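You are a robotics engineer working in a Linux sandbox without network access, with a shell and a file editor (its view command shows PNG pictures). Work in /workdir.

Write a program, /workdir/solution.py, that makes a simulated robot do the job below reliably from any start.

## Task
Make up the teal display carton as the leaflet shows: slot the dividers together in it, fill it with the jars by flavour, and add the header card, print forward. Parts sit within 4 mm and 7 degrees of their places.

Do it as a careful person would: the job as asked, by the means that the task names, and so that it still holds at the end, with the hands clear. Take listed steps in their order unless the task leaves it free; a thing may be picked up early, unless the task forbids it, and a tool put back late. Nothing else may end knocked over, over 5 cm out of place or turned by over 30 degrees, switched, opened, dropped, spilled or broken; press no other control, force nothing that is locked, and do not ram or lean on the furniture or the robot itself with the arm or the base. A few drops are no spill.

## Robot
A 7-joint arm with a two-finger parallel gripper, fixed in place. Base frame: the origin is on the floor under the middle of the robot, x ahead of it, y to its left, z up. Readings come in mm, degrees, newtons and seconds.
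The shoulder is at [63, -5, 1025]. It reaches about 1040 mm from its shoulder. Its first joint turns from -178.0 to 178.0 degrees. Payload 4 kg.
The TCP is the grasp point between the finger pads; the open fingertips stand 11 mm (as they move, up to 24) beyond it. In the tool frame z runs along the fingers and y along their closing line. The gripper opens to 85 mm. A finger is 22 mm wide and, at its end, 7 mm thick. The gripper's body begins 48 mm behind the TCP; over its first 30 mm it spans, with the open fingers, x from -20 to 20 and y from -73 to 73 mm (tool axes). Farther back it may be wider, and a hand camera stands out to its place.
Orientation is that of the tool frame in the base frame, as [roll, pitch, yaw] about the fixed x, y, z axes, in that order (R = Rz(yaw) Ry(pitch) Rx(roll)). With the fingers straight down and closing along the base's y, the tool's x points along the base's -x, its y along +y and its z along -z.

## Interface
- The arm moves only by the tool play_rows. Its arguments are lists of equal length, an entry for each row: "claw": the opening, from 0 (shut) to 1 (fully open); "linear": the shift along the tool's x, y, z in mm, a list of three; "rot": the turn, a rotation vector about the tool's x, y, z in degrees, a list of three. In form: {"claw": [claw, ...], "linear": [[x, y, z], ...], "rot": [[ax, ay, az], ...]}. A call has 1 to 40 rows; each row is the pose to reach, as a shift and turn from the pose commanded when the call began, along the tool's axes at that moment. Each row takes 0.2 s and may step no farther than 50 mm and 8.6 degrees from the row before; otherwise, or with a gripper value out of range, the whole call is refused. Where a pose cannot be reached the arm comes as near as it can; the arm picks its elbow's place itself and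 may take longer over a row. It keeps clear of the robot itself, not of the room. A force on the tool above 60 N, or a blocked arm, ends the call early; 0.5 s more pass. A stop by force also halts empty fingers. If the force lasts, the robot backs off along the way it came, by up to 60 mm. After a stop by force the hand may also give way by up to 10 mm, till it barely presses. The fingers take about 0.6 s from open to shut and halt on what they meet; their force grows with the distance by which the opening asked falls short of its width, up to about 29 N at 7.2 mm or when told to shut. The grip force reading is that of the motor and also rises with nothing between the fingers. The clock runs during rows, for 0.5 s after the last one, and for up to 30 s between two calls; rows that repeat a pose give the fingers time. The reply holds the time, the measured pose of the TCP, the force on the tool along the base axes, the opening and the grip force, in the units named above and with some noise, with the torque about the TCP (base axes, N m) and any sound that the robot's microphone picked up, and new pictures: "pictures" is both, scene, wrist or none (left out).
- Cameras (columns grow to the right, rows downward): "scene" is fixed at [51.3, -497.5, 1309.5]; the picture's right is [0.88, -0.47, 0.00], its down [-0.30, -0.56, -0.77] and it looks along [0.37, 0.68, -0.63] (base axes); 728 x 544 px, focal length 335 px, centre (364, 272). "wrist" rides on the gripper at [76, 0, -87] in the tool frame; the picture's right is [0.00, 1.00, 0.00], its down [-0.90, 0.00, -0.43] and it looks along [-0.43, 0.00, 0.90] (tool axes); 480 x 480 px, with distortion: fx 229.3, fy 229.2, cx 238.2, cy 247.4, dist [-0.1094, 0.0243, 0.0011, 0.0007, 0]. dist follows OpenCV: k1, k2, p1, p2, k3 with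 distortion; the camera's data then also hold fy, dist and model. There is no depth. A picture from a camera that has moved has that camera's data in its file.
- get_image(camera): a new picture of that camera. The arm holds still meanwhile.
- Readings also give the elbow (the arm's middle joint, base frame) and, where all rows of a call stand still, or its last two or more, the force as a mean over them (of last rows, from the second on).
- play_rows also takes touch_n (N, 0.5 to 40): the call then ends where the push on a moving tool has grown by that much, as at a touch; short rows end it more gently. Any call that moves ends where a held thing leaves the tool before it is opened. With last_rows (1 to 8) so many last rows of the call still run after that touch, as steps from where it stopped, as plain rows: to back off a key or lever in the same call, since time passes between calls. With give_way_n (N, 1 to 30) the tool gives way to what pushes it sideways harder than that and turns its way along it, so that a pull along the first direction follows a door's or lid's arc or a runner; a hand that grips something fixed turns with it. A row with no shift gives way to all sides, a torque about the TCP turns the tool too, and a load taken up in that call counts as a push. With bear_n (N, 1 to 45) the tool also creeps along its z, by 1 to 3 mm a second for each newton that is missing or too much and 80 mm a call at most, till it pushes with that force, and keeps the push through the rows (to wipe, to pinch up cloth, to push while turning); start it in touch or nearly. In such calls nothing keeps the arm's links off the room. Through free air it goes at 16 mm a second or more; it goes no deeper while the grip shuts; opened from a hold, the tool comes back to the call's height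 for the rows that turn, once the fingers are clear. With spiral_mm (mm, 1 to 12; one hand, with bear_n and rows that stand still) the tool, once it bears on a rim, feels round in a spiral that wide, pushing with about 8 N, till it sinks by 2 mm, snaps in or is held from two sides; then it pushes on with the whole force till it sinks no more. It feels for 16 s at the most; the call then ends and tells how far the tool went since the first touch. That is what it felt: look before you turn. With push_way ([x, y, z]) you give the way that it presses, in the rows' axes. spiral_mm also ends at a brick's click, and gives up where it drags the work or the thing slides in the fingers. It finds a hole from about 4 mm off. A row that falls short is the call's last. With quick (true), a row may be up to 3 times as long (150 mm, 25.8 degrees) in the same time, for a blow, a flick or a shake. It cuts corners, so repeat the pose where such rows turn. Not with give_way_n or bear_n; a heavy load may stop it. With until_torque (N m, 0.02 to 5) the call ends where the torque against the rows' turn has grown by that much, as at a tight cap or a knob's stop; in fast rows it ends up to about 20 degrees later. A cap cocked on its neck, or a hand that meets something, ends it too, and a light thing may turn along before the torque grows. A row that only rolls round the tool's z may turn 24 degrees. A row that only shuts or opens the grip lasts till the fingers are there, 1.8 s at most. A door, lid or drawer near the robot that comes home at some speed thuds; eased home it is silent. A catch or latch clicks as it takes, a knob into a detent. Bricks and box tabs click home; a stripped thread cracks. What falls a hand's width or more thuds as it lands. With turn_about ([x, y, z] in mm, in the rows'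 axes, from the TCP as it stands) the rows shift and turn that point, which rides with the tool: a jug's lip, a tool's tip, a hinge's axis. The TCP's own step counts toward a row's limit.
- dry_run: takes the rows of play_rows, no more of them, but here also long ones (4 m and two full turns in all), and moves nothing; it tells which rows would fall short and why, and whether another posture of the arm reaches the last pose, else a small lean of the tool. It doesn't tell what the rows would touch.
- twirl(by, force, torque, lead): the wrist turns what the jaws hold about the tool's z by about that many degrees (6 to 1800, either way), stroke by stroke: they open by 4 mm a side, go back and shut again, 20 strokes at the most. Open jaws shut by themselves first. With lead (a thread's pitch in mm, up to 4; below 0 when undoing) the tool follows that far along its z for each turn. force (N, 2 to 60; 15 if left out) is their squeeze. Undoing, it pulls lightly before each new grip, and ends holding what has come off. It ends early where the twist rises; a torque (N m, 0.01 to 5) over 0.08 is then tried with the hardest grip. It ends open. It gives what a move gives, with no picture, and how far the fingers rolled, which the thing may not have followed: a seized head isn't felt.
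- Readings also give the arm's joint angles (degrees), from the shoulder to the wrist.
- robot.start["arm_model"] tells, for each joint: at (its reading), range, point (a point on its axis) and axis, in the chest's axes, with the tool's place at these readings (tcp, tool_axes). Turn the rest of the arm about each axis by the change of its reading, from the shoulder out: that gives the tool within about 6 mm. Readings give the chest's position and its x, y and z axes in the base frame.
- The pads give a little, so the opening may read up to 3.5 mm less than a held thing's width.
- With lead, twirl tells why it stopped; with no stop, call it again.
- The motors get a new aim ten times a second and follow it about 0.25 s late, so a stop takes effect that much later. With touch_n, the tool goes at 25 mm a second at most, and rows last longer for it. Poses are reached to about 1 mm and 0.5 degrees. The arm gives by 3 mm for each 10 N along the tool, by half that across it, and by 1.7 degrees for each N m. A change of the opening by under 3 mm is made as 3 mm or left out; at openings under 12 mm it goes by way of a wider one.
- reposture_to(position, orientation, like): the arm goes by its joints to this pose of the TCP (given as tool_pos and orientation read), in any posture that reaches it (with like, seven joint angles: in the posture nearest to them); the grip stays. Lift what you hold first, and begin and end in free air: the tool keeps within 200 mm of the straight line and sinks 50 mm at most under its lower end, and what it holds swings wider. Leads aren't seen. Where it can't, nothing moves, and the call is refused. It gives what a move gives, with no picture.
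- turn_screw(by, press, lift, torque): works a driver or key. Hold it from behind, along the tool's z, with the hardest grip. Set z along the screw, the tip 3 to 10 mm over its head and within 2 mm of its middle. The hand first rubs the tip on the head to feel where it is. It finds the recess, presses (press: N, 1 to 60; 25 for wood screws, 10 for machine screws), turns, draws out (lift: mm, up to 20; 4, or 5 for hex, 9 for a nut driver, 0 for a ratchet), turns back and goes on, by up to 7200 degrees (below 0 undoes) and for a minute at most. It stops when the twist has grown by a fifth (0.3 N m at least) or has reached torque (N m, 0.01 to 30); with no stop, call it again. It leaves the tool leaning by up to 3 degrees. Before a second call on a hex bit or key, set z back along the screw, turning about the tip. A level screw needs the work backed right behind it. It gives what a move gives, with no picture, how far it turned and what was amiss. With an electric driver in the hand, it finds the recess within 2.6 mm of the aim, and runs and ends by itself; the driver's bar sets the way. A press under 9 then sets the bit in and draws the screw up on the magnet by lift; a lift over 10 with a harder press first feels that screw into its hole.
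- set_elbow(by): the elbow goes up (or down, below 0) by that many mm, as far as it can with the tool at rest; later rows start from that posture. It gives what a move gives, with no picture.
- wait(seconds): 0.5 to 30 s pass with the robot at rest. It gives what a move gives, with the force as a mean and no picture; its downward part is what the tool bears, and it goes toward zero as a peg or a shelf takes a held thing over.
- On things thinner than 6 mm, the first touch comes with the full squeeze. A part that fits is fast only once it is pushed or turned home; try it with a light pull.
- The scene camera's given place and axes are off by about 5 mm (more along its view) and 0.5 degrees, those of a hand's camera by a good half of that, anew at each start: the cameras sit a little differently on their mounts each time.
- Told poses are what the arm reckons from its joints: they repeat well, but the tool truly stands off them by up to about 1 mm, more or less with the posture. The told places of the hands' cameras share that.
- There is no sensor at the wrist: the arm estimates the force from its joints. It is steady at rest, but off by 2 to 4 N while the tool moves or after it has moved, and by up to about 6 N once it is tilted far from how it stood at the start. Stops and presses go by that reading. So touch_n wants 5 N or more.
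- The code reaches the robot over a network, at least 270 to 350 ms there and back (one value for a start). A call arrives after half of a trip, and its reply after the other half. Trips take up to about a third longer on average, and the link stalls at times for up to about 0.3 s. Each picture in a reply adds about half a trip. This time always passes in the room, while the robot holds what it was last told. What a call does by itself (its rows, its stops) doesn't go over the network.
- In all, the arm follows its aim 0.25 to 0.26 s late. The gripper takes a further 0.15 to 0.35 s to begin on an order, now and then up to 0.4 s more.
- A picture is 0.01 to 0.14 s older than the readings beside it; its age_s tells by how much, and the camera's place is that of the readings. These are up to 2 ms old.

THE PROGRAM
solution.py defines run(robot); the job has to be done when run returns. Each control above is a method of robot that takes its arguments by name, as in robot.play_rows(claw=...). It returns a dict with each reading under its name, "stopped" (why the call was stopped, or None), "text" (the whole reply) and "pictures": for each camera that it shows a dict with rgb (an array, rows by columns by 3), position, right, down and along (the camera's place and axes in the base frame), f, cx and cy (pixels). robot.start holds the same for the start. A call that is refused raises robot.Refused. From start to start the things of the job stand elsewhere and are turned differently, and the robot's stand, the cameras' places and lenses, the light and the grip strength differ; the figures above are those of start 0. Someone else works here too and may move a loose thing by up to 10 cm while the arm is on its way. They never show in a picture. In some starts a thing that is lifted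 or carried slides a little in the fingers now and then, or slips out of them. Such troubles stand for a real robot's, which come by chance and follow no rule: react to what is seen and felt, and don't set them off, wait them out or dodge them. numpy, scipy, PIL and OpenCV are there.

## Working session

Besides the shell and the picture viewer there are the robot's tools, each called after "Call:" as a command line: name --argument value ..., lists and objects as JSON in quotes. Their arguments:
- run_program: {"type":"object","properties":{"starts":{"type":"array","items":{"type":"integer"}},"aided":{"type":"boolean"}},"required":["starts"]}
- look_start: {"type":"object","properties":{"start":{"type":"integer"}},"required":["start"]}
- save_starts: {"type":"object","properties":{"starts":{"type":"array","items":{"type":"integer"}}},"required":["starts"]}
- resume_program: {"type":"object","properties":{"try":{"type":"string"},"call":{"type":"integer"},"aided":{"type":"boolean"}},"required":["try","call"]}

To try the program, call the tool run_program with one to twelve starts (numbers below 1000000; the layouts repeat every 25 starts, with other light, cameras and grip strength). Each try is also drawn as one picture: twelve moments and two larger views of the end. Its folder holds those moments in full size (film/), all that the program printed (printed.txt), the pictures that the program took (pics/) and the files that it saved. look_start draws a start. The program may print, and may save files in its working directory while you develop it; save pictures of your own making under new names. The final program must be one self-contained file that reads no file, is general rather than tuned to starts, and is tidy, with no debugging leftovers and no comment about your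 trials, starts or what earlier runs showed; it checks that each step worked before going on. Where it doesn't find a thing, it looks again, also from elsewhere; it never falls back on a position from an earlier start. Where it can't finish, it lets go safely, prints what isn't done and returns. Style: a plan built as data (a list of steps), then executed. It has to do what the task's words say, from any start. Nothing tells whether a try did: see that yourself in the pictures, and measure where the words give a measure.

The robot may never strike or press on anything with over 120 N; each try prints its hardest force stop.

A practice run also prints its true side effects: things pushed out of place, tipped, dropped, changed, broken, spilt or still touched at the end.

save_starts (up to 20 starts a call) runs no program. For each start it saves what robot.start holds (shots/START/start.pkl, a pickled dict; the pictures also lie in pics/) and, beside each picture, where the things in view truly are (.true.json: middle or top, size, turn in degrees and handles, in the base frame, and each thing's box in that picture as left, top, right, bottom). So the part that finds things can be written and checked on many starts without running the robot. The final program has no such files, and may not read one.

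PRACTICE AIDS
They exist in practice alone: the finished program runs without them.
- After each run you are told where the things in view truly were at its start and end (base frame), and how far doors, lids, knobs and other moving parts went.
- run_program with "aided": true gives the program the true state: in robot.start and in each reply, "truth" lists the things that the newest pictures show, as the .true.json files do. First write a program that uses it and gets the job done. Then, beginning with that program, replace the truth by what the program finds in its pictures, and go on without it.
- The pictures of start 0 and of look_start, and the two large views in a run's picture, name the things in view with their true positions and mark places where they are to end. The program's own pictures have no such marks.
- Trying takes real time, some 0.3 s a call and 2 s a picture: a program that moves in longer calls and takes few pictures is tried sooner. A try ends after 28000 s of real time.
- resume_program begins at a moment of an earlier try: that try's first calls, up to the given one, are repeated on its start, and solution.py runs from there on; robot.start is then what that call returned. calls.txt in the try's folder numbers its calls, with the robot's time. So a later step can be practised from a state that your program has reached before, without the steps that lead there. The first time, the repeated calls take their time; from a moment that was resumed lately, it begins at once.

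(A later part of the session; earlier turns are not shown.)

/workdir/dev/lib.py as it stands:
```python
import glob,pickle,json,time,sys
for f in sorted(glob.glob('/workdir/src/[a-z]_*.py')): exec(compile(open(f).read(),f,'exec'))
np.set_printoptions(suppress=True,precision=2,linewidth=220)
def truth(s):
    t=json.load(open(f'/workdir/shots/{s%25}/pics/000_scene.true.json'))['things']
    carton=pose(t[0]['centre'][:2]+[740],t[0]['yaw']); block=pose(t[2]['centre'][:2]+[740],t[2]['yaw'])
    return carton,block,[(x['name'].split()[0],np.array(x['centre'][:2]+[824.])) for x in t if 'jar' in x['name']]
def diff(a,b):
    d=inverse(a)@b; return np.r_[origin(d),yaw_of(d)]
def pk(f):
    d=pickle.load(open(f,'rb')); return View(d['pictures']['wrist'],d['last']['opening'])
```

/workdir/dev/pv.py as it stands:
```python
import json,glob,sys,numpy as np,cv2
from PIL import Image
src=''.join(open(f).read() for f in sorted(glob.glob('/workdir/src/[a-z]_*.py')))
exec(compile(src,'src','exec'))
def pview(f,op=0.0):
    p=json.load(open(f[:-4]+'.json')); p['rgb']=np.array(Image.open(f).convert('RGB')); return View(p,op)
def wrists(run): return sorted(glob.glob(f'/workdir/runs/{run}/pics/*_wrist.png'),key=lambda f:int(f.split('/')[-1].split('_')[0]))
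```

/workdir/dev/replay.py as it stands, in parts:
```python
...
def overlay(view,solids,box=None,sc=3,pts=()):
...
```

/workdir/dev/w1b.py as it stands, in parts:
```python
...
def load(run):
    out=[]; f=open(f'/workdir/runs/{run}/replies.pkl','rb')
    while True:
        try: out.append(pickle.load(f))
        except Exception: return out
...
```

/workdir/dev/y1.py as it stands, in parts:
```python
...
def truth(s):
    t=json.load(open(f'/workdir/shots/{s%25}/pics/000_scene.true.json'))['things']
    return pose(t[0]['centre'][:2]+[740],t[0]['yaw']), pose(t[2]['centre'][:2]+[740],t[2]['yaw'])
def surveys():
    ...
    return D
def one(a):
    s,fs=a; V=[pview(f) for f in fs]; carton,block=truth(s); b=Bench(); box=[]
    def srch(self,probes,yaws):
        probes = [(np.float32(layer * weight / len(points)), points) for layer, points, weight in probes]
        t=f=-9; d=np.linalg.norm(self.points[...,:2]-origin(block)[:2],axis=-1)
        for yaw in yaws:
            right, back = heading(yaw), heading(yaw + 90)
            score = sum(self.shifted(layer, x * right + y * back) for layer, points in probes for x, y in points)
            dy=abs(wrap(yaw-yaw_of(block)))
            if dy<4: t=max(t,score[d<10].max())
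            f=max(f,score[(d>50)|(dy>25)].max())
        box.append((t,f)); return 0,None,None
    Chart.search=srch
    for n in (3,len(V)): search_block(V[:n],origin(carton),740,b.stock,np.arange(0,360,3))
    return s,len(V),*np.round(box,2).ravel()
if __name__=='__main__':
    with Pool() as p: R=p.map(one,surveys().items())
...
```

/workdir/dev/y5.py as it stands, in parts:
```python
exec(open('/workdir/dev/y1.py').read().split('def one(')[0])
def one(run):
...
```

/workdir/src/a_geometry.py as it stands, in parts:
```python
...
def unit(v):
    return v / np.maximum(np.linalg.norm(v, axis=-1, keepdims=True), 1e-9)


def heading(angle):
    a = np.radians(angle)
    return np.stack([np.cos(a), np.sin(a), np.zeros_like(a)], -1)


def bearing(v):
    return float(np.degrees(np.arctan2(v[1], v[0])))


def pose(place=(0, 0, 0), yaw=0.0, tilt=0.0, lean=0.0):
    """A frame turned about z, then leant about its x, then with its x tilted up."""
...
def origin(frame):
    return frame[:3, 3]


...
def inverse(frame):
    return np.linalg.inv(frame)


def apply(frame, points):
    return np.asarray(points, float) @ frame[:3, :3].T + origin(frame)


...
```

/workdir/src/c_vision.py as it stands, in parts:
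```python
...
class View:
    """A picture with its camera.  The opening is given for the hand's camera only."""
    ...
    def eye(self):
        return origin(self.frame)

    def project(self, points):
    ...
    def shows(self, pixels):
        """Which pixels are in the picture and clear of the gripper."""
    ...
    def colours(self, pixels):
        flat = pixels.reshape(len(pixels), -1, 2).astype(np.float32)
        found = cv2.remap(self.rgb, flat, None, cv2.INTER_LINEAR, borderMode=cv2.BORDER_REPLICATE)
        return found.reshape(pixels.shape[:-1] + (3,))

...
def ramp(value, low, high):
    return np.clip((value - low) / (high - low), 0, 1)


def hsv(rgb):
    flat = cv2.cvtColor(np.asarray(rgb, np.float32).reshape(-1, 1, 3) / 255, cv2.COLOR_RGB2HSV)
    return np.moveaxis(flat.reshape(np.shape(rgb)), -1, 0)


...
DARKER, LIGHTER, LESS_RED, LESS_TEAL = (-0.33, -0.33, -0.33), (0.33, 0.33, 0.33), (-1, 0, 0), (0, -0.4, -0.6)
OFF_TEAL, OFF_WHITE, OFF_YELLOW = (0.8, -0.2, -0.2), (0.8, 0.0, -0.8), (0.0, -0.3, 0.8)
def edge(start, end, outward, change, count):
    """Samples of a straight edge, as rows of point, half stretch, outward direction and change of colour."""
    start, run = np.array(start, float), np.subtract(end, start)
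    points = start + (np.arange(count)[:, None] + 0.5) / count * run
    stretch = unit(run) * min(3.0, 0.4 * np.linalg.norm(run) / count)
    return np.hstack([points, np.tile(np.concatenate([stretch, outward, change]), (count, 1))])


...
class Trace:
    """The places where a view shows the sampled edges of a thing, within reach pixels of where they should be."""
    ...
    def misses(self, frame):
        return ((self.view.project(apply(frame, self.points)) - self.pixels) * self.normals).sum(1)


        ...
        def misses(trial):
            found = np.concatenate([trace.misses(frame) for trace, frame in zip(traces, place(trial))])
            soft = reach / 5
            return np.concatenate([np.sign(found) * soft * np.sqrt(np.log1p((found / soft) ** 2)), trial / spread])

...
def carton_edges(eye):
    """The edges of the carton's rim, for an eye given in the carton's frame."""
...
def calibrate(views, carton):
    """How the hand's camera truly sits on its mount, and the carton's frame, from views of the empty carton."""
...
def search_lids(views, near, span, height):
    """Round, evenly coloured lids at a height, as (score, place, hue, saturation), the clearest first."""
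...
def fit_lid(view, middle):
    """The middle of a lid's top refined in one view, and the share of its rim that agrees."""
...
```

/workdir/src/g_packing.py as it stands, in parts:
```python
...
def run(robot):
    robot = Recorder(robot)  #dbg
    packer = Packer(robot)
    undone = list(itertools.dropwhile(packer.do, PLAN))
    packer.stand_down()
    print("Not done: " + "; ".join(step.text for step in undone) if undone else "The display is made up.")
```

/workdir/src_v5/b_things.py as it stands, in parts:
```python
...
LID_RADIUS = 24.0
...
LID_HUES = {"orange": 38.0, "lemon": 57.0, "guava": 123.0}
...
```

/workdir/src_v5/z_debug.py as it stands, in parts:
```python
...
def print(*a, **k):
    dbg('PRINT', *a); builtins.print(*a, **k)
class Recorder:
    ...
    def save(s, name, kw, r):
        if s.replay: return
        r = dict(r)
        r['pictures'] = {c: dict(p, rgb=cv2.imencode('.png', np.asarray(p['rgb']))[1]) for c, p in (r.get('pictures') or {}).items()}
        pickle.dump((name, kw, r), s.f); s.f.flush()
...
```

View /tmp/m.png

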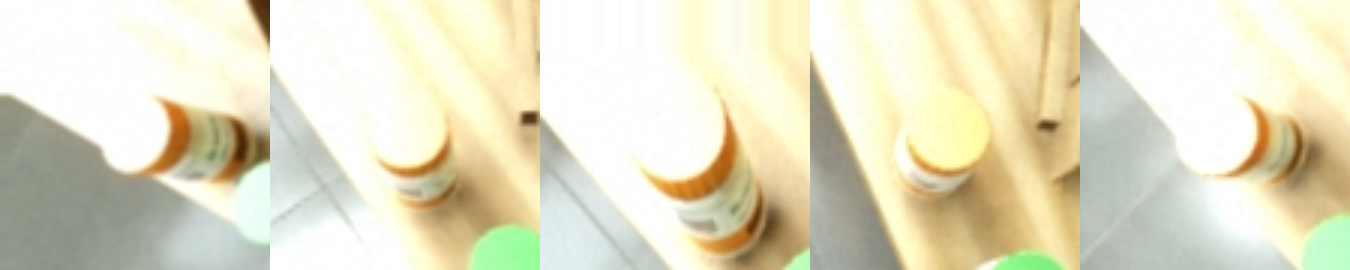

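```bash
cd /workdir && cat > dev/y6.py <<'E'
exec(open('/workdir/dev/y1.py').read().split('def one(')[0])
def jars(s):
    t=json.load(open(f'/workdir/shots/{s%25}/pics/000_scene.true.json'))['things']
    return [(x['name'].split()[0],np.array(x['centre'][:2]+[824.])) for x in t if 'jar' in x['name']]
def wmed(c):
    h,s,v=hsv(c); w=s**2*ramp(v,0.99,0.93)*ramp(v,0.08,0.25)+1e-9; o=np.argsort(h); cs=np.cumsum(w[o])
    return h[o][np.searchsorted(cs,cs[-1]/2)], np.sqrt(w.mean())
def one(a):
    s,fs=a; views=[pview(f) for f in fs[:3]]; carton,block=truth(s); out=[]
    L=search_lids(views,origin(carton),600,824); J=jars(s)
    for score,P,hue,sat in L:
        k=[n for n,p in J if np.linalg.norm(p-P)<12]; top=[];side=[]
        for v in views:
            a=bearing(v.eye-P)
            for box,pts in ((top,P+np.vstack([heading(np.arange(0,360,40.))*r for r in (8,16)])),(side,P+np.vstack([heading(a+np.arange(-40,41,10.))*24-Z*z for z in (6,10)]))):
                px=v.project(pts); 
                if box is top or unit(v.eye-P)[2]<0.96: box+=list(v.colours(px)[v.shows(px)])
        out.append((s,list(LID_HUES).index(k[0]) if k else 3,score,hue,sat,*(wmed(np.array(top)) if top else (np.nan,0)),*(wmed(np.array(side)) if side else (np.nan,0)),*(wmed(np.array(side+top)) if top else (np.nan,0))))
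    return out
if __name__=='__main__':
    with Pool() as p: A=np.array(sum(p.map(one,surveys().items()),[]))
    np.save('/tmp/hues.npy',A)
    builtins.print('score hue sat | top w | side w | both w')
    for k in range(4):
        M=A[(A[:,1]==k)&((k<3)|(A[:,2]>0.36))]; builtins.print(k,len(M)); builtins.print(np.nanpercentile(M[:,2:],[0,1,50,99,100],axis=0))
E
time python3 dev/y6.py
```

```text
score hue sat | top w | side w | both w
0 222
[[ 0.47 28.28  0.03 28.32  0.   27.2   0.   27.7   0.26]
 [ 0.53 32.    0.13 31.71  0.02 27.74  0.   27.95  0.38]
 [ 0.85 38.13  0.55 38.91  0.59 33.2   0.72 36.65  0.67]
 [ 0.96 43.9   0.88 44.33  0.88 43.15  0.91 43.23  0.83]
 [ 0.98 60.2   0.89 60.    0.89 44.18  0.91 44.19  0.85]]
1 221
[[ 0.66 50.81  0.14 49.05  0.   38.86  0.   39.23  0.06]
 [ 0.73 51.94  0.16 52.8   0.04 40.15  0.   42.09  0.28]
 [ 0.89 57.31  0.75 57.37  0.75 55.15  0.65 56.47  0.68]
 [ 0.98 64.77  0.88 62.16  0.88 61.63  0.89 61.06  0.84]
 [ 0.98 66.7   0.88 63.61  0.88 63.68  0.92 61.96  0.87]]
2 221
[[  0.68 107.72   0.17 109.48   0.02  86.9    0.    91.54   0.36]
 [  0.77 109.91   0.2  111.41   0.23  91.45   0.    93.89   0.39]
 [  0.88 123.2    0.46 122.7    0.48 104.49   0.36 118.11   0.49]
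 [  0.97 140.97   0.62 135.12   0.62 124.03   0.73 130.91   0.59]
 [  0.98 145.84   0.63 141.14   0.63 128.63   0.76 136.6    0.62]]
3 605
[[  0.36   0.14   0.     1.26   0.     1.96   0.     1.82   0.  ]
 [  0.36   2.39   0.     2.62   0.    23.83   0.01   3.24   0.01]
 [  0.4  141.32   0.04 133.66   0.04  83.03   0.09  90.68   0.08]
 [  0.55 358.45   0.66 357.73   0.66 217.29   0.64 356.85   0.6 ]
 [  0.78 359.9    0.85 358.71   0.85 223.53   0.74 358.44   0.73]]
real	0m48.468s
user	1m27.985s
sys	0m2.689s
```

```bash
cd /workdir && python3 - <<'E'
from PIL import Image
import glob
fs=sorted(glob.glob('runs/033_start516/pics/*_wrist.png'))
im=Image.new('RGB',(1440,330))
for k,i in enumerate((3,8,9)): im.paste(Image.open(fs[i]).crop((0,0,480,330)),(480*k,0))
im.save('/tmp/m.png')
E
```

```text
(no output)
```

View /tmp/m.png

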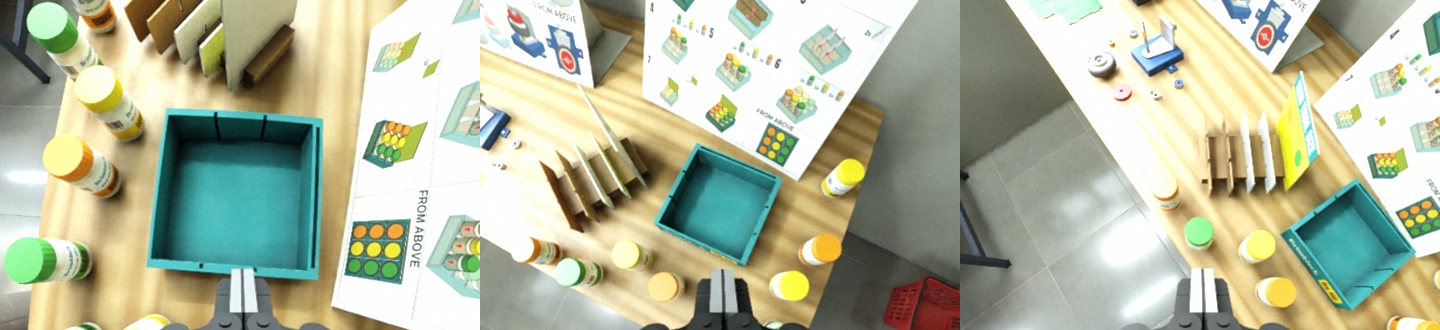

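```bash
cd /workdir && cat > dev/cal.py <<'E'
exec(open('/workdir/dev/y1.py').read().split('def one(')[0])
import os
def cal(run):
    f=f'/workdir/runs/{run}/cal.npy'
    if not os.path.exists(f):
        s=int(run.split('start')[1]); V=[pview(g) for g in wrists(run)[2:9]]; V=[v for v in V if v.eye[2]<1100][:5]+V[:1]
        c=calibrate(V,truth(s)[0]); np.save(f,np.array(calibrate(V,c[1])[:2]))
    return np.load(f)
def cview(f,op=0.0):
    v=pview(f,op); v.frame=v.told@cal(f.split('/')[-3])[0]; return v
def jars(s):
    t=json.load(open(f'/workdir/shots/{s%25}/pics/000_scene.true.json'))['things']
    return [(x['name'].split()[0],np.array(x['centre'][:2]+[824.])) for x in t if 'jar' in x['name']]
def crop(v,P,n=80,sc=2): return cv2.resize(cv2.getRectSubPix(v.rgb.astype(np.uint8),(n,n),tuple(map(float,v.project(P)))),None,fx=sc,fy=sc,interpolation=cv2.INTER_CUBIC)
def sheet(ims,cols=9):
    h,w=ims[0].shape[:2]; M=np.zeros((h*-(-len(ims)//cols),w*min(cols,len(ims)),3),np.uint8)
    for k,t in enumerate(ims): M[k//cols*h:k//cols*h+h,k%cols*w:k%cols*w+w]=t
    Image.fromarray(M).save('/tmp/m.png')
say=builtins.print
E
cat > dev/y6.py <<'E'
exec(open('/workdir/dev/cal.py').read())
def wmed(c):
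    h,s,v=hsv(c); w=s**2*ramp(v,0.99,0.93)*ramp(v,0.08,0.25)+1e-9; o=np.argsort(h); cs=np.cumsum(w[o])
    return h[o][np.searchsorted(cs,cs[-1]/2)], np.sqrt(w.mean())
def one(a):
    s,fs=a; views=[cview(f) for f in fs[:3]]; carton,block=truth(s); out=[]
    L=search_lids(views,origin(carton),600,824); J=jars(s)
    for score,P,hue,sat in L:
        k=[n for n,p in J if np.linalg.norm(p-P)<12]; top=[];side=[]
        for v in views:
            a=bearing(v.eye-P)
            for box,pts in ((top,P+np.vstack([heading(np.arange(0,360,40.))*r for r in (8,16)])),(side,P+np.vstack([heading(a+np.arange(-40,41,10.))*24-Z*z for z in (6,9)]))):
                px=v.project(pts); 
                if box is top or unit(v.eye-P)[2]<0.96: box+=list(v.colours(px)[v.shows(px)])
        out.append((s,list(LID_HUES).index(k[0]) if k else 3,score,hue,sat,*(wmed(np.array(top)) if top else (np.nan,0)),*(wmed(np.array(side)) if side else (np.nan,0)),*(wmed(np.array(side+top)) if top else (np.nan,0)),*P[:2]))
    return out
if __name__=='__main__':
    D=surveys()
    with Pool() as p: A=np.array(sum(p.map(one,D.items()),[]))
    np.save('/tmp/hues.npy',A)
    say('score hue sat | top w | side w | both w')
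    for k in range(3):
        M=A[(A[:,1]==k)]; say(k,len(M)); say(np.nanpercentile(M[:,2:-2],[0,1,50,99,100],axis=0))
    O=A[((A[:,1]==1)&((A[:,9]<49)|(A[:,10]<0.25)))|((A[:,1]==3)&(A[:,2]>0.43)&(A[:,10]>0.18)&(A[:,9]>8)&(A[:,9]<153))]; say(O); ims=[]
    for o in O[:27]:
        P=np.r_[o[-2:],824]; V=[v for v in map(cview,D[int(o[0])][:3]) if v.shows(v.project(P))]; ims.append(crop(V[0],P))
    sheet(ims)
E
time python3 dev/y6.py
```

```text
score hue sat | top w | side w | both w
0 222
[[ 0.49 28.14  0.03 28.54  0.   26.97  0.   27.67  0.25]
 [ 0.52 31.91  0.13 31.24  0.01 27.54  0.   28.03  0.38]
 [ 0.85 38.07  0.56 38.87  0.58 33.31  0.73 36.73  0.68]
 [ 0.96 43.9   0.88 44.32  0.88 43.27  0.91 42.48  0.83]
 [ 0.99 60.13  0.89 60.    0.89 44.23  0.92 44.17  0.85]]
1 222
[[ 0.67 50.85  0.14 48.69  0.   40.65  0.   41.07  0.08]
 [ 0.74 51.93  0.16 52.75  0.03 41.89  0.   42.89  0.33]
 [ 0.9  57.33  0.75 57.32  0.75 55.29  0.67 56.46  0.68]
 [ 0.98 64.78  0.88 62.04  0.88 61.93  0.87 61.06  0.84]
 [ 0.99 66.71  0.88 63.59  0.88 62.18  0.92 61.83  0.87]]
2 221
[[  0.78 107.71   0.17 109.42   0.01  85.26   0.    93.31   0.38]
 [  0.78 109.93   0.2  111.48   0.22  90.56   0.    94.54   0.4 ]
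 [  0.89 123.2    0.46 122.85   0.48 105.17   0.41 118.08   0.5 ]
 [  0.96 141.18   0.62 134.82   0.62 128.04   0.74 130.87   0.6 ]
 [  0.97 145.82   0.63 141.18   0.63 133.44   0.76 136.11   0.61]]
[[   0.      1.      0.83   53.57    0.37   54.51    0.38   43.75    0.74   44.82    0.59  567.     -6.  ]
 [   1.      1.      0.96   54.      0.41   54.24    0.41   46.81    0.87   47.33    0.68  520.     44.  ]
 [  15.      1.      0.86   52.3     0.44   53.42    0.46   44.64    0.87   45.5     0.66  491.     66.  ]
 [  10.      1.      0.9    56.53    0.28   55.75    0.19   40.65    0.79   41.07    0.56  518.     15.  ]
 [  10.      1.      0.87   56.21    0.54   55.39    0.2      nan    0.     55.39    0.2   404.   -243.  ]
 [  22.      3.      0.46   49.73    0.05   49.47    0.05   32.43    0.43   32.43    0.31  825.   -154.  ]
 [ 106.      1.      0.93   61.7     0.36   60.81    0.45   47.57    0.84   48.42    0.66  515.     38.  ]
 [ 107.      1.      0.92   56.18    0.66   56.26    0.67   45.19    0.92   48.45    0.8   506.     45.  ]
 [ 107.      3.      0.44   64.27    0.06   54.16    0.39   39.84    0.27   53.73    0.33 1008.   -123.  ]
 [ 110.      1.      0.95   51.83    0.42   52.09    0.42   40.95    0.86   41.68    0.65  518.     15.  ]
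 [ 111.      1.      0.86   55.51    0.3    56.35    0.42   44.74    0.88   45.6     0.66  525.     38.  ]
 [ 113.      1.      0.87   59.06    0.26   58.82    0.19   48.24    0.81   48.43    0.53  575.     40.  ]
 [ 202.      1.      0.91   54.33    0.47   54.83    0.48   46.94    0.83   47.76    0.64  529.    -32.  ]
 [ 204.      1.      0.91   57.46    0.37   57.7     0.41   47.66    0.77   48.08    0.58  533.     27.  ]
 [ 207.      1.      0.9    57.03    0.51   57.16    0.42   47.12    0.8    48.45    0.64  508.     45.  ]
 [ 224.      1.      0.9    56.62    0.33   56.7     0.34   48.19    0.79   48.73    0.57  488.    -18.  ]
 [ 308.      1.      0.87   55.04    0.47   55.      0.47   45.39    0.83   46.17    0.68  222.    432.  ]
 [ 310.      1.      0.94   57.95    0.36   58.05    0.42   42.05    0.86   43.53    0.66  516.     15.  ]
 [ 317.      1.      0.89   56.84    0.36   57.17    0.39   47.01    0.83   48.44    0.65  520.    175.  ]
 [ 322.      1.      0.94   50.85    0.51   52.66    0.5    46.92    0.77   48.16    0.65  555.     70.  ]
 [ 404.      1.      0.9    51.22    0.24   48.69    0.12   47.02    0.77   47.02    0.49  535.     27.  ]
 [ 407.      1.      0.91   55.07    0.59   55.16    0.59   46.58    0.75   47.54    0.68  506.     43.  ]
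 [ 510.      1.      0.96   54.2     0.38   54.45    0.34   42.15    0.86   42.72    0.64  516.     15.  ]
 [ 516.      1.      0.93   59.99    0.7    60.      0.     59.54    0.11   59.54    0.08  425.   -262.  ]
 [ 521.      1.      0.89   53.55    0.38   55.01    0.41   47.23    0.81   48.46    0.6   543.     24.  ]]
real	1m31.627s
user	2m36.649s
sys	0m3.519s
```

View /tmp/m.png

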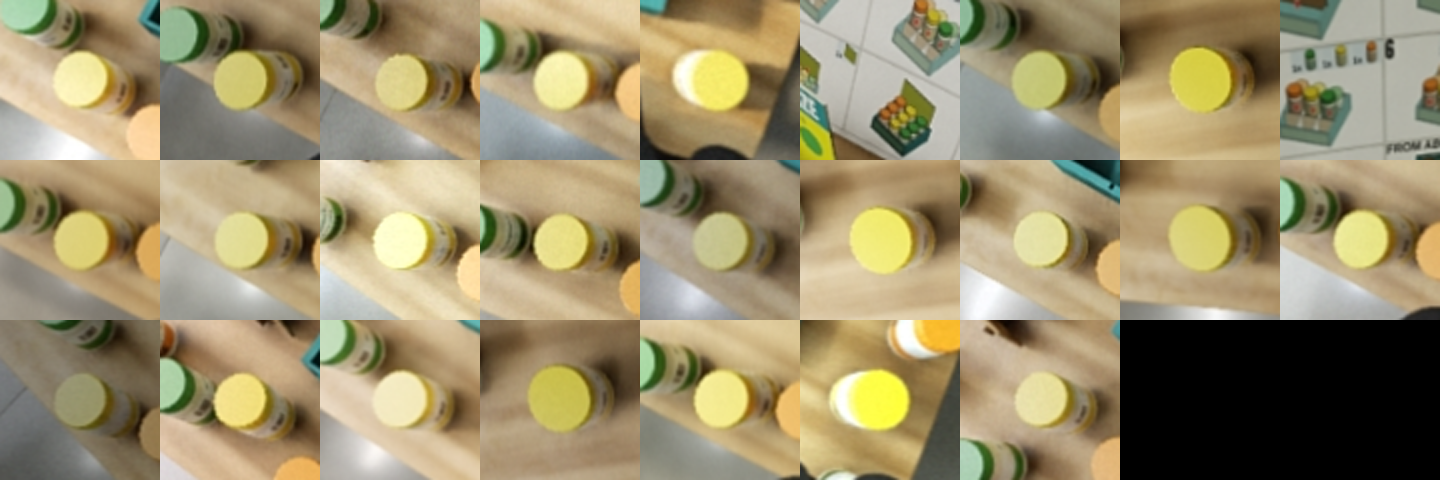

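```bash
cd /workdir && grep -A45 "===== check the display" runs/033_start404/log.txt | grep -v "miss\|TRUE\|fit_c" | cut -c1-130 | head -24; cat > /tmp/a.py <<'E'
exec(open('/workdir/dev/cal.py').read())
V=[cview(f) for f in wrists('033_start404')[-3:]]; P=np.array([551,-156,828.])
for v in V: say(v.project(P),search_lids([v],P,60,828)[:3],fit_lid(v,P))
sheet([crop(v,P,160,3) for v in V])
E
python3 /tmp/a.py; grep -B14 -A1 "PRINT.*orange jar" runs/033_start404/log.txt | grep -v "miss\|fit_c\|strip\|header\|lemon\|guava" | cut -c1-150 | head -40
```

```text
===== check the display
  #231 play_ 4 P t1008 [574.9 -142.2 971.5] F [0.5 1 2] op 0.00 q [-17 26 -2 88 1 54 -1]  
note_carton <629.3 -157.6 739.4|136.8 -0.0 0.0> 0.94
lid_shift orange [1.51 0.73 0] 0.98
lid_shift lemon [0.73 0.4 0] 1.00
lid_shift guava [0 0 0] 0.00
lid_shift orange [1.15 1.65 0] 0.95
lid_shift lemon [1.82 0.42 0] 1.00
lid_shift guava [0.87 1.1 0] 0.95
lid_shift orange [1.65 1.27 0] 0.95
lid_shift lemon [1.61 0.12 0] 0.95
lid_shift guava [0.47 0.62 0] 0.93
print_share 0.48148148148148145
  #232 play_ 15 P t1013 [610.4 -197.6 975.6] F [0.1 1 0.3] op 0.00 q [-34 42 -21 60 7 79 81]  
note_carton <629.0 -157.6 739.4|136.8 -0.0 0.0> 0.90
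lid_shift guava [0 0 0] 0.00
  #233 play_ 23 P t1019 [604.3 -85.9 965.3] F [0.5 0.2 2.6] op 0.00 q [12 32 20 81 6 61 -69]  
note_carton <629.3 -157.7 739.4|136.9 -0.0 0.0> 0.93
lid_shift guava [0 0 0] 0.00
PRINT Could not check the display: not seen in its place: guava jar
  #234 play_ 5  t1022 [604.6 -86.7 1069] F [0.8 0.1 2.1] op 0.00 q [12 29 21 68 6 77 -65]  
  #235 repos 0  t1026 [455.4 -62.4 1090] F [0.6 0.1 1.6] op 0.00 q [-11 12 -2 84 0 83 -0]  
  #236 play_ 9 P t1029 [464.6 -112.3 1089.5] F [1.2 1.8 2.4] op 0.00 q [-16 -8 0 116 -0 37 0]  
note_carton <630.0 -156.4 739.4|136.7 -0.0 0.0> 0.83
[254.92 261.76] [(np.float64(0.5337870419025421), array([ 591., -116.,  828.]), np.float32(114.065315), np.float32(0.37325352)), (np.float64(0.458071294426918), array([ 595., -194.,  828.]), np.float32(53.550594), np.float32(0.42660227))] (array([ 551.46, -154.76,  828.  ]), np.float64(1.0))
[172.28 227.19] [(np.float64(0.8628782898187637), array([ 553., -156.,  828.]), np.float32(106.84667), np.float32(0.47915682)), (np.float64(0.5509265989065171), array([ 591., -114.,  828.]), np.float32(113.22656), np.float32(0.40697008)), (np.float64(0.43939559161663055), array([ 593., -194.,  828.]), np.float32(56.475792), np.float32(0.38305524))] (array([ 551.5 , -155.17,  828.  ]), np.float64(0.95))
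[306.16 215.53] [(np.float64(0.8659482657909393), array([ 553., -156.,  828.]), np.float32(107.06584), np.float32(0.513723)), (np.float64(0.5653487831354141), array([ 591., -116.,  828.]), np.float32(112.8219), np.float32(0.4349482)), (np.float64(0.33999819606542586), array([ 593., -194.,  828.]), np.float32(53.89615), np.float32(0.50050527))] (array([ 552.2 , -155.58,  828.  ]), np.float64(0.95))
      TRUE orange trial jar (712.0, -149.0, 892.0) -173.00 0
      TRUE orange trial jar (671.0, -191.0, 786.0) -27.00 0
  #148 play_ 15  t640 [500.9 -62 924.3] F [0.6 0.6 1.7] op 50.00 q [-9 23 -10 104 19 49 -72]  
      TRUE orange trial jar (501.0, -63.0, 888.0) 119.00 1
  #149 play_ 30 T t647 [501.7 -62.6 818.4] F [-0.9 0 3.6] op 50.00 q [-5 33 -6 112 26 32 -81] stopped in row 30: the force on the tool changed by as m
      TRUE orange trial jar (502.0, -63.0, 782.0) 119.00 1
  #150 play_ 2  t649 [501.7 -62.5 818.4] F [-0.8 0.2 3.1] op 70.90 q [-5 33 -6 112 26 32 -81]  
      TRUE orange trial jar (502.0, -63.0, 782.0) 119.00 0
  #151 play_ 5  t651 [501.6 -62.5 868.7] F [-0.2 1 2.3] op 70.90 q [-7 28 -8 109 22 40 -77]  
PRINT Could not put the orange jar in the front row: the orange jar did not go in
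  #152 play_ 5 P t653 [494 -49.4 869.7] F [0.2 -0.4 1.4] op 70.90 q [-5 27 -8 110 22 39 -79]  
lid_shift orange [-0.13 0.46 0] 0.92
  #153 play_ 18 T t658 [500.9 -62.2 817.6] F [1 0.5 1.7] op 70.90 q [-4 33 -4 112 25 31 -80]  
  #154 play_ 2  t660 [501.5 -62.2 818.4] F [0.6 0.2 4.4] op 50.00 q [-4 33 -4 112 25 32 -80]  
grasp orange jar 50.00
  #155 play_ 21 P t662 [501.2 -62.1 949] F [0.6 1.3 1.4] op 33.80 q [-9 20 -10 102 18 53 -71] stopped in row 6: the held thing left the tool; the comm
      TRUE orange trial jar (454.0, -111.0, 765.0) 124.00 89
PRINT Could not put the orange jar in the front row: the orange jar has slipped out of the fingers
  #156 play_ 5  t664 [500.7 -62 1069.8] F [1.7 1 3.1] op 0.00 q [-9 14 -11 87 14 73 -65]  
--
  #178 play_ 28  t761 [537.6 -380.5 855.8] F [0.5 0.5 3.3] op 62.30 q [-57 42 -28 116 143 26 44]  
  #179 play_ 24 T t767 [537.5 -381.5 771.7] F [1 1.2 3.4] op 62.30 q [-59 55 -30 116 153 38 40]  
  #180 play_ 2  t770 [537.6 -381.4 771.9] F [1.2 1.4 6] op 49.30 q [-59 55 -30 116 153 38 40]  
      TRUE orange trial jar (542.0, -384.0, 765.0) 51.00 90
grasp orange jar 49.30
  #181 play_ 27  t777 [535.9 -389.2 893.6] F [1.1 0.7 0.1] op 49.30 q [-39 60 47 67 102 -97 -50]  
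      TRUE orange trial jar (542.0, -384.0, 888.0) -113.00 0
  #182 play_ 30 T t780 [535.8 -388.1 856.6] F [1 -0.2 1.2] op 38.50 q [-39 64 47 69 100 -96 -47] stopped in row 12: the held thing left the tool; the 
      TRUE orange trial jar (542.0, -384.0, 782.0) -113.00 0
PRINT Could not put the orange jar in the front row: the orange jar has slipped out of the fingers
  #183 play_ 7  t782 [535.4 -387.8 1069.9] F [0.9 0.6 1.2] op 0.00 q [-43 49 46 52 106 -108 -70]  
```

View /tmp/m.png

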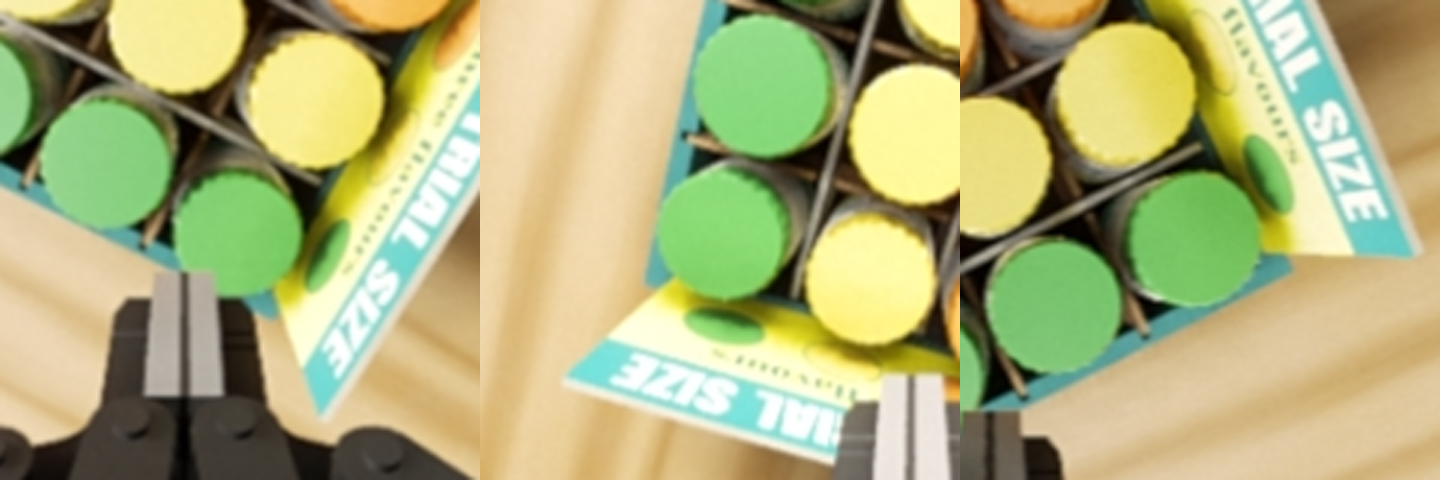

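```bash
cd /workdir && cat > dev/y7.py <<'E'
exec(open('/workdir/dev/cal.py').read())
def lid_colour(views, top, sidew, off, clipw):
    found=[]
    for view in views:
        sight = unit(view.eye - top)
        for points, weight, warming in ((heading(np.arange(0, 360, 30)) * 13, 1.0, 0),
                                        (heading(bearing(sight) + np.linspace(-45, 45, 12)) * LID_RADIUS - 7 * Z, sidew * ramp(sight[2], 0.98, 0.93), off)):
            pixels = view.project(top + points)
            hue, saturation, value = hsv(view.colours(pixels))
            found.append((hue + warming*ramp(value,1,0.7), saturation * view.shows(pixels) * (weight > 0) * (value > 0.15), weight * (clipw + ramp(value, 0.99, 0.93))))
    hue, saturation, trust = np.hstack(found)
    weights = saturation ** 2 * trust + 1e-9
    return np.average(hue, weights=weights), weights.sum()/12, np.sort(saturation)[-8]
VAR=[(0.1,8,0.03),(0.2,8,0.03),(0.2,8,0.01),(0.4,8,0.03),(0.2,6,0.03),(0.4,10,0.03)]
def one(a):
    s,fs=a; out=[]; run=fs[0].split('/')[-3]
    for gain in (1,1.3,1.6):
        views=[cview(f) for f in fs[:3]+wrists(run)[3:8]]
        for v in views: v.rgb=np.minimum(v.rgb*gain,255)
        for n,P in jars(s):
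            k=list(LID_HUES).index(n)
            out.append((s,gain,k,0,*np.ravel([lid_colour(views[:3],P,*v) for v in VAR])))
            for w in views[3:]:
                if w.shows(w.project(P+heading(np.arange(0,360,45))*25)).all() and unit(w.eye-P)[2]>0.75: out.append((s,gain,k,1,*np.ravel([lid_colour([w],P,*v) for v in VAR])))
    return out
if __name__=='__main__':
    D=surveys()
    with Pool() as p: A=np.array(sum(p.map(one,D.items()),[]))
    np.save('/tmp/h2.npy',A)
    for j,v in enumerate(VAR):
      for g in (1,1.3,1.6):
        M=A[(A[:,1]==g)&(A[:,3]==0)&(A[:,6+3*j]>0)]; h=M[:,4+3*j]
        gaps=[h[(M[:,0]==s)&(M[:,2]==1)].min()-h[(M[:,0]==s)&(M[:,2]==0)].max() for s in D]
        say(v,g,*[np.percentile(h[M[:,2]==k],q).round() for k,q in ((0,[0,50,98,100]),(1,[0,2,50,100]),(2,[0,50,100]))],'gap',np.percentile(gaps,[0,3,10,50]).round(1),'sat',np.percentile(M[:,6+3*j],[0,1]))
E
time python3 dev/y7.py
```

```text
(0.1, 8, 0.03) 1 [34. 39. 43. 44.] [51. 53. 58. 65.] [107. 122. 137.] gap [11.  13.5 14.7 17.3] sat [0.36 0.42]
(0.1, 8, 0.03) 1.3 [34. 39. 53. 56.] [46. 51. 59. 63.] [101. 121. 137.] gap [-8.4 -0.1  3.9 14.6] sat [0.35 0.41]
(0.1, 8, 0.03) 1.6 [31. 43. 60. 60.] [40. 50. 60. 61.] [100. 118. 138.] gap [-19.9 -10.3  -7.    2.7] sat [0.2 0.3]
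(0.2, 8, 0.03) 1 [34. 39. 43. 45.] [50. 53. 58. 64.] [105. 121. 137.] gap [ 9.7 13.  14.7 17.1] sat [0.36 0.42]
(0.2, 8, 0.03) 1.3 [34. 39. 52. 56.] [46. 50. 59. 63.] [101. 120. 137.] gap [-6.9 -0.2  4.9 14.9] sat [0.35 0.41]
(0.2, 8, 0.03) 1.6 [31. 41. 60. 60.] [40. 49. 60. 62.] [100. 117. 138.] gap [-19.9 -10.6  -7.1   3. ] sat [0.2 0.3]
(0.2, 8, 0.01) 1 [34. 39. 43. 45.] [50. 53. 58. 64.] [105. 121. 137.] gap [ 9.7 12.9 14.7 17.1] sat [0.36 0.42]
(0.2, 8, 0.01) 1.3 [34. 39. 50. 56.] [46. 50. 58. 63.] [101. 120. 137.] gap [-3.9 -0.3  5.7 15.4] sat [0.35 0.41]
(0.2, 8, 0.01) 1.6 [31. 40. 60. 60.] [40. 49. 60. 62.] [ 94. 117. 138.] gap [-20.  -10.9  -7.1   3.1] sat [0.2 0.3]
(0.4, 8, 0.03) 1 [35. 39. 43. 45.] [49. 53. 58. 64.] [104. 121. 137.] gap [ 8.8 12.1 14.4 16.8] sat [0.36 0.42]
(0.4, 8, 0.03) 1.3 [34. 39. 51. 56.] [46. 50. 59. 63.] [101. 120. 137.] gap [-4.6 -0.1  5.6 15. ] sat [0.35 0.41]
(0.4, 8, 0.03) 1.6 [31. 40. 60. 60.] [40. 49. 60. 62.] [ 97. 117. 138.] gap [-19.7 -10.8  -7.1   2.7] sat [0.2 0.3]
(0.2, 6, 0.03) 1 [33. 38. 43. 45.] [48. 52. 58. 63.] [104. 121. 137.] gap [ 8.3 12.1 14.1 16.9] sat [0.36 0.42]
(0.2, 6, 0.03) 1.3 [33. 38. 52. 56.] [44. 49. 58. 61.] [ 99. 120. 137.] gap [-8.3 -1.3  3.3 13.8] sat [0.35 0.41]
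(0.2, 6, 0.03) 1.6 [30. 40. 60. 60.] [39. 48. 59. 61.] [ 98. 117. 138.] gap [-20.4 -11.2  -7.8   1.8] sat [0.2 0.3]
(0.4, 10, 0.03) 1 [35. 40. 44. 45.] [51. 54. 59. 66.] [105. 121. 137.] gap [10.3 12.7 14.6 16.7] sat [0.36 0.42]
(0.4, 10, 0.03) 1.3 [35. 40. 51. 56.] [47. 52. 59. 65.] [103. 121. 137.] gap [-3.3  1.1  6.8 15.6] sat [0.35 0.41]
(0.4, 10, 0.03) 1.6 [31. 41. 60. 60.] [40. 50. 60. 63.] [ 99. 118. 138.] gap [-19.2 -10.3  -6.    3.9] sat [0.2 0.3]
real	0m19.118s
user	0m32.439s
sys	0m1.390s
```

```bash
cd /workdir && python3 - <<'E'
import numpy as np
np.set_printoptions(suppress=True,precision=2,linewidth=200)
A=np.load('/tmp/h2.npy'); j=5
for close in (0,1):
  for g in (1,1.3,1.6):
    M=A[(A[:,1]==g)&(A[:,3]==close)&(A[:,6+3*j]>0)]; h=M[:,4+3*j]; w=M[:,5+3*j]
    for lo,hi in ((0,0.03),(0.03,0.08),(0.08,9)):
        m=(w>=lo)&(w<hi)
        print(close,g,lo,m.sum(),*[np.percentile(h[m&(M[:,2]==k)],[0,2,98,100]).round() if (m&(M[:,2]==k)).any() else '-' for k in range(3)])
E
grep -B30 "PRINT.*orange jar did not go" runs/033_start404/log.txt | grep -v "miss\|fit_c\|strip\|header\|lemon\|guava" | cut -c1-150 | head -8;  grep -B52 "PRINT.*orange jar did not go" runs/033_start404/log.txt | grep "HELD\|TRUE orange\|sight_c\|TRUE disp" | head -5
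```

```text
0 1 0 0 - - -
0 1 0.03 1 - [60. 60. 60. 60.] -
0 1 0.08 665 [35. 37. 44. 45.] [51. 54. 63. 66.] [105. 109. 131. 137.]
0 1.3 0 50 [35. 36. 55. 56.] [56. 57. 60. 61.] [108. 109. 125. 125.]
0 1.3 0.03 53 [38. 38. 51. 51.] [56. 57. 61. 61.] [118. 118. 124. 125.]
0 1.3 0.08 563 [35. 35. 45. 46.] [47. 51. 62. 65.] [103. 106. 130. 137.]
0 1.6 0 174 [33. 34. 60. 60.] [52. 55. 60. 60.] [ 99. 103. 132. 138.]
0 1.6 0.03 120 [33. 35. 60. 60.] [49. 53. 60. 61.] [105. 106. 125. 125.]
0 1.6 0.08 372 [31. 33. 49. 52.] [40. 45. 62. 63.] [102. 104. 126. 131.]
1 1 0 0 - - -
1 1 0.03 0 - - -
1 1 0.08 298 [35. 36. 44. 46.] [53. 55. 65. 69.] [112. 113. 132. 133.]
1 1.3 0 19 [41. 41. 46. 46.] [57. 57. 60. 60.] -
1 1.3 0.03 17 [37. 37. 43. 43.] [55. 56. 59. 59.] [124. 124. 124. 124.]
1 1.3 0.08 262 [34. 35. 44. 44.] [55. 56. 67. 68.] [110. 113. 132. 133.]
1 1.6 0 59 [42. 43. 58. 58.] [58. 59. 60. 60.] [120. 120. 120. 120.]
1 1.6 0.03 37 [34. 34. 47. 49.] [52. 53. 60. 60.] [116. 116. 132. 134.]
1 1.6 0.08 202 [33. 34. 44. 46.] [51. 53. 66. 66.] [112. 113. 133. 134.]
  #145 play_ 21 P t629 [707.9 -152.8 928] F [-0.7 -0.1 0.1] op 50.00 q [-29 50 -32 59 22 65 11]  
      TRUE orange trial jar (709.0, -152.0, 892.0) -173.00 0
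HELD orange <709.6 -152.4 891.2|68.7 0.2 0.0>
sight_carton <628.3 -154.4 739.4|136.4 -0.0 0.0> moved <0.8 -3.3 0.0|0.0 -0.0 0.0> 0.71
  #146 play_ 29 T t634 [710.7 -151.8 869] F [-0.1 -1.4 3.1] op 50.00 q [-28 53 -30 64 23 57 10] stopped in row 20: the force on the tool changed by as
      TRUE orange trial jar (712.0, -151.0, 833.0) -173.00 1
jar short 46.82
  #147 play_ 6  t636 [710.2 -149.8 927.9] F [0.5 0.6 0] op 50.00 q [-28 50 -30 58 21 65 12]  
sight_carton <626.6 -157.4 739.4|136.4 -0.0 0.0> moved <-0.2 0.1 -0.0|-0.0 -0.0 0.0> 0.99
      TRUE orange trial jar (709.0, -152.0, 892.0) -173.00 0
HELD orange <709.6 -152.4 891.2|68.7 0.2 0.0>
sight_carton <628.3 -154.4 739.4|136.4 -0.0 0.0> moved <0.8 -3.3 0.0|0.0 -0.0 0.0> 0.71
      TRUE orange trial jar (712.0, -151.0, 833.0) -173.00 1
```

```bash
cd /workdir && grep -A22 "#145 " runs/033_start404/log.txt | grep "fit_c\|TRUE disp"; cat > /tmp/a.py <<'E'
import sys; sys.path.insert(0,'/workdir/dev')
from replay import *
R=rec.load('033_start404'); r=rec.dec(R[145][2]); v=View(r['pictures']['wrist'],r['opening'],np.load('/workdir/runs/033_start404/cal.npy')[0])
c=pose((626.6,-157.4,739.4),136.4); E=carton_edges(apply(inverse(c),v.eye))
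im=overlay(v,[],(60,0,420,300),3)
for p in (v.project(apply(c,E[:,:3]))-(60,0)+0.5)*3-0.5: cv2.circle(im,tuple(map(int,p.round())),1,(0,0,255),-1)
save(im)
E
python3 /tmp/a.py
```

```text
fit_carton [-0.22 -3.32 0 0.06] [27] [45]
fit_carton [-6.18 -3.33 0 0] [27] [38]
fit_carton [6.75 -3.32 0 0.07] [27] [45]
fit_carton [-0.24 -10.27 0 0.09] [26] [41]
fit_carton [-0.21 3.67 0 0.03] [27] [45]
fit_carton [-0.34 -0.11 -0 0.16] [19] [39]
```

View /workdir/dev/m.png

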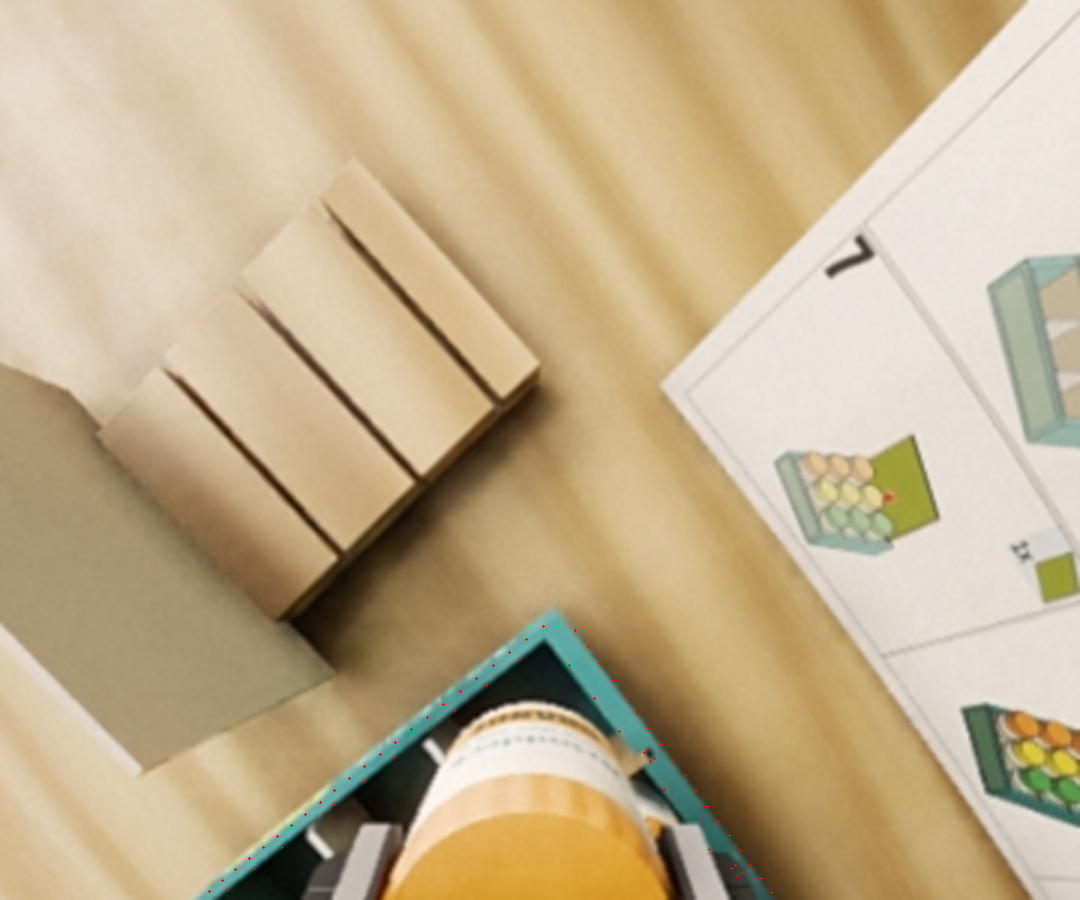

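```bash
cd /workdir && cat > dev/y8.py <<'E'
exec(open('/workdir/dev/cal.py').read())
def one(a):
    s,fs=a; run=fs[0].split('/')[-3]; c=cal(run)[1]; out=[]
    for v in map(cview,wrists(run)[3:8]):
        eye=apply(inverse(c),v.eye)
        for k,(n,t,h,l) in enumerate(((X,Y,93,88),(-X,Y,93,88),(Y,X,92,89),(-Y,X,92,89))):
            o=eye@n-h
            for j,(z,ch) in enumerate(((54,OFF_TEAL),(54,DARKER),(0,OFF_TEAL),(0,(1,-0.5,-0.5)))):
                if (o>0)!=(j>0): continue
                T=Trace(v,c,edge(n*h-t*l+Z*z,n*h+t*l+Z*z,n,ch,24),2.5); m=T.misses(c)
                if T.expected>10: out.append((j,k,o,(abs(m)<0.9).sum()/T.expected,np.median(m) if len(m)>3 else np.nan))
    return out
if __name__=='__main__':
    with Pool() as p: A=np.array(sum(p.map(one,surveys().items()),[]))
    for j in range(4):
        for lo,hi in ((-999,0),(0,12),(12,999)):
            M=A[(A[:,0]==j)&(A[:,2]>lo)&(A[:,2]<=hi)]
            if len(M): say(j,lo,len(M),np.percentile(M[:,3],[0,5,25,50]),np.nanpercentile(M[:,4],[0,5,50,95,100]))
E
python3 dev/y8.py
```

```text
0 -999 1446 [0.   0.38 0.96 1.  ] [-2.14 -1.04  0.    0.26  0.82]
```

```bash
cd /workdir && sed -i 's/wrists(run)\[3:8\])/wrists(run)[8:8+len(fs)+2])/; s/((-999,0),(0,12),(12,999))/((-999,0),(0,12),(12,60),(60,999))/' dev/y8.py && python3 dev/y8.py
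```

```text
0 -999 556 [0.   0.03 0.33 0.83] [-2.5  -1.45  0.06  1.32  2.46]
1 0 26 [0.   0.   0.43 0.96] [-1.57 -1.29  0.24  0.91  2.06]
1 12 184 [0.   0.   0.54 0.93] [-2.57 -1.28  0.05  1.05  2.46]
1 60 247 [0.   0.   0.29 1.  ] [-2.17 -0.97 -0.02  1.13  2.06]
2 0 27 [0.   0.   0.12 0.95] [-1.74 -1.47 -0.42  0.39  2.53]
2 12 192 [0.   0.   0.42 0.71] [-1.64 -0.72  0.39  1.62  2.4 ]
2 60 266 [0.   0.   0.62 0.98] [-1.63 -0.6   0.26  1.52  2.11]
3 0 27 [0.   0.   0.15 1.  ] [-1.18 -0.81  0.29  1.2   1.99]
3 12 192 [0.   0.   0.24 0.63] [-1.33 -0.64  0.64  1.68  2.5 ]
3 60 266 [0.   0.   0.42 0.92] [-1.46 -0.45  0.39  1.59  2.31]
```

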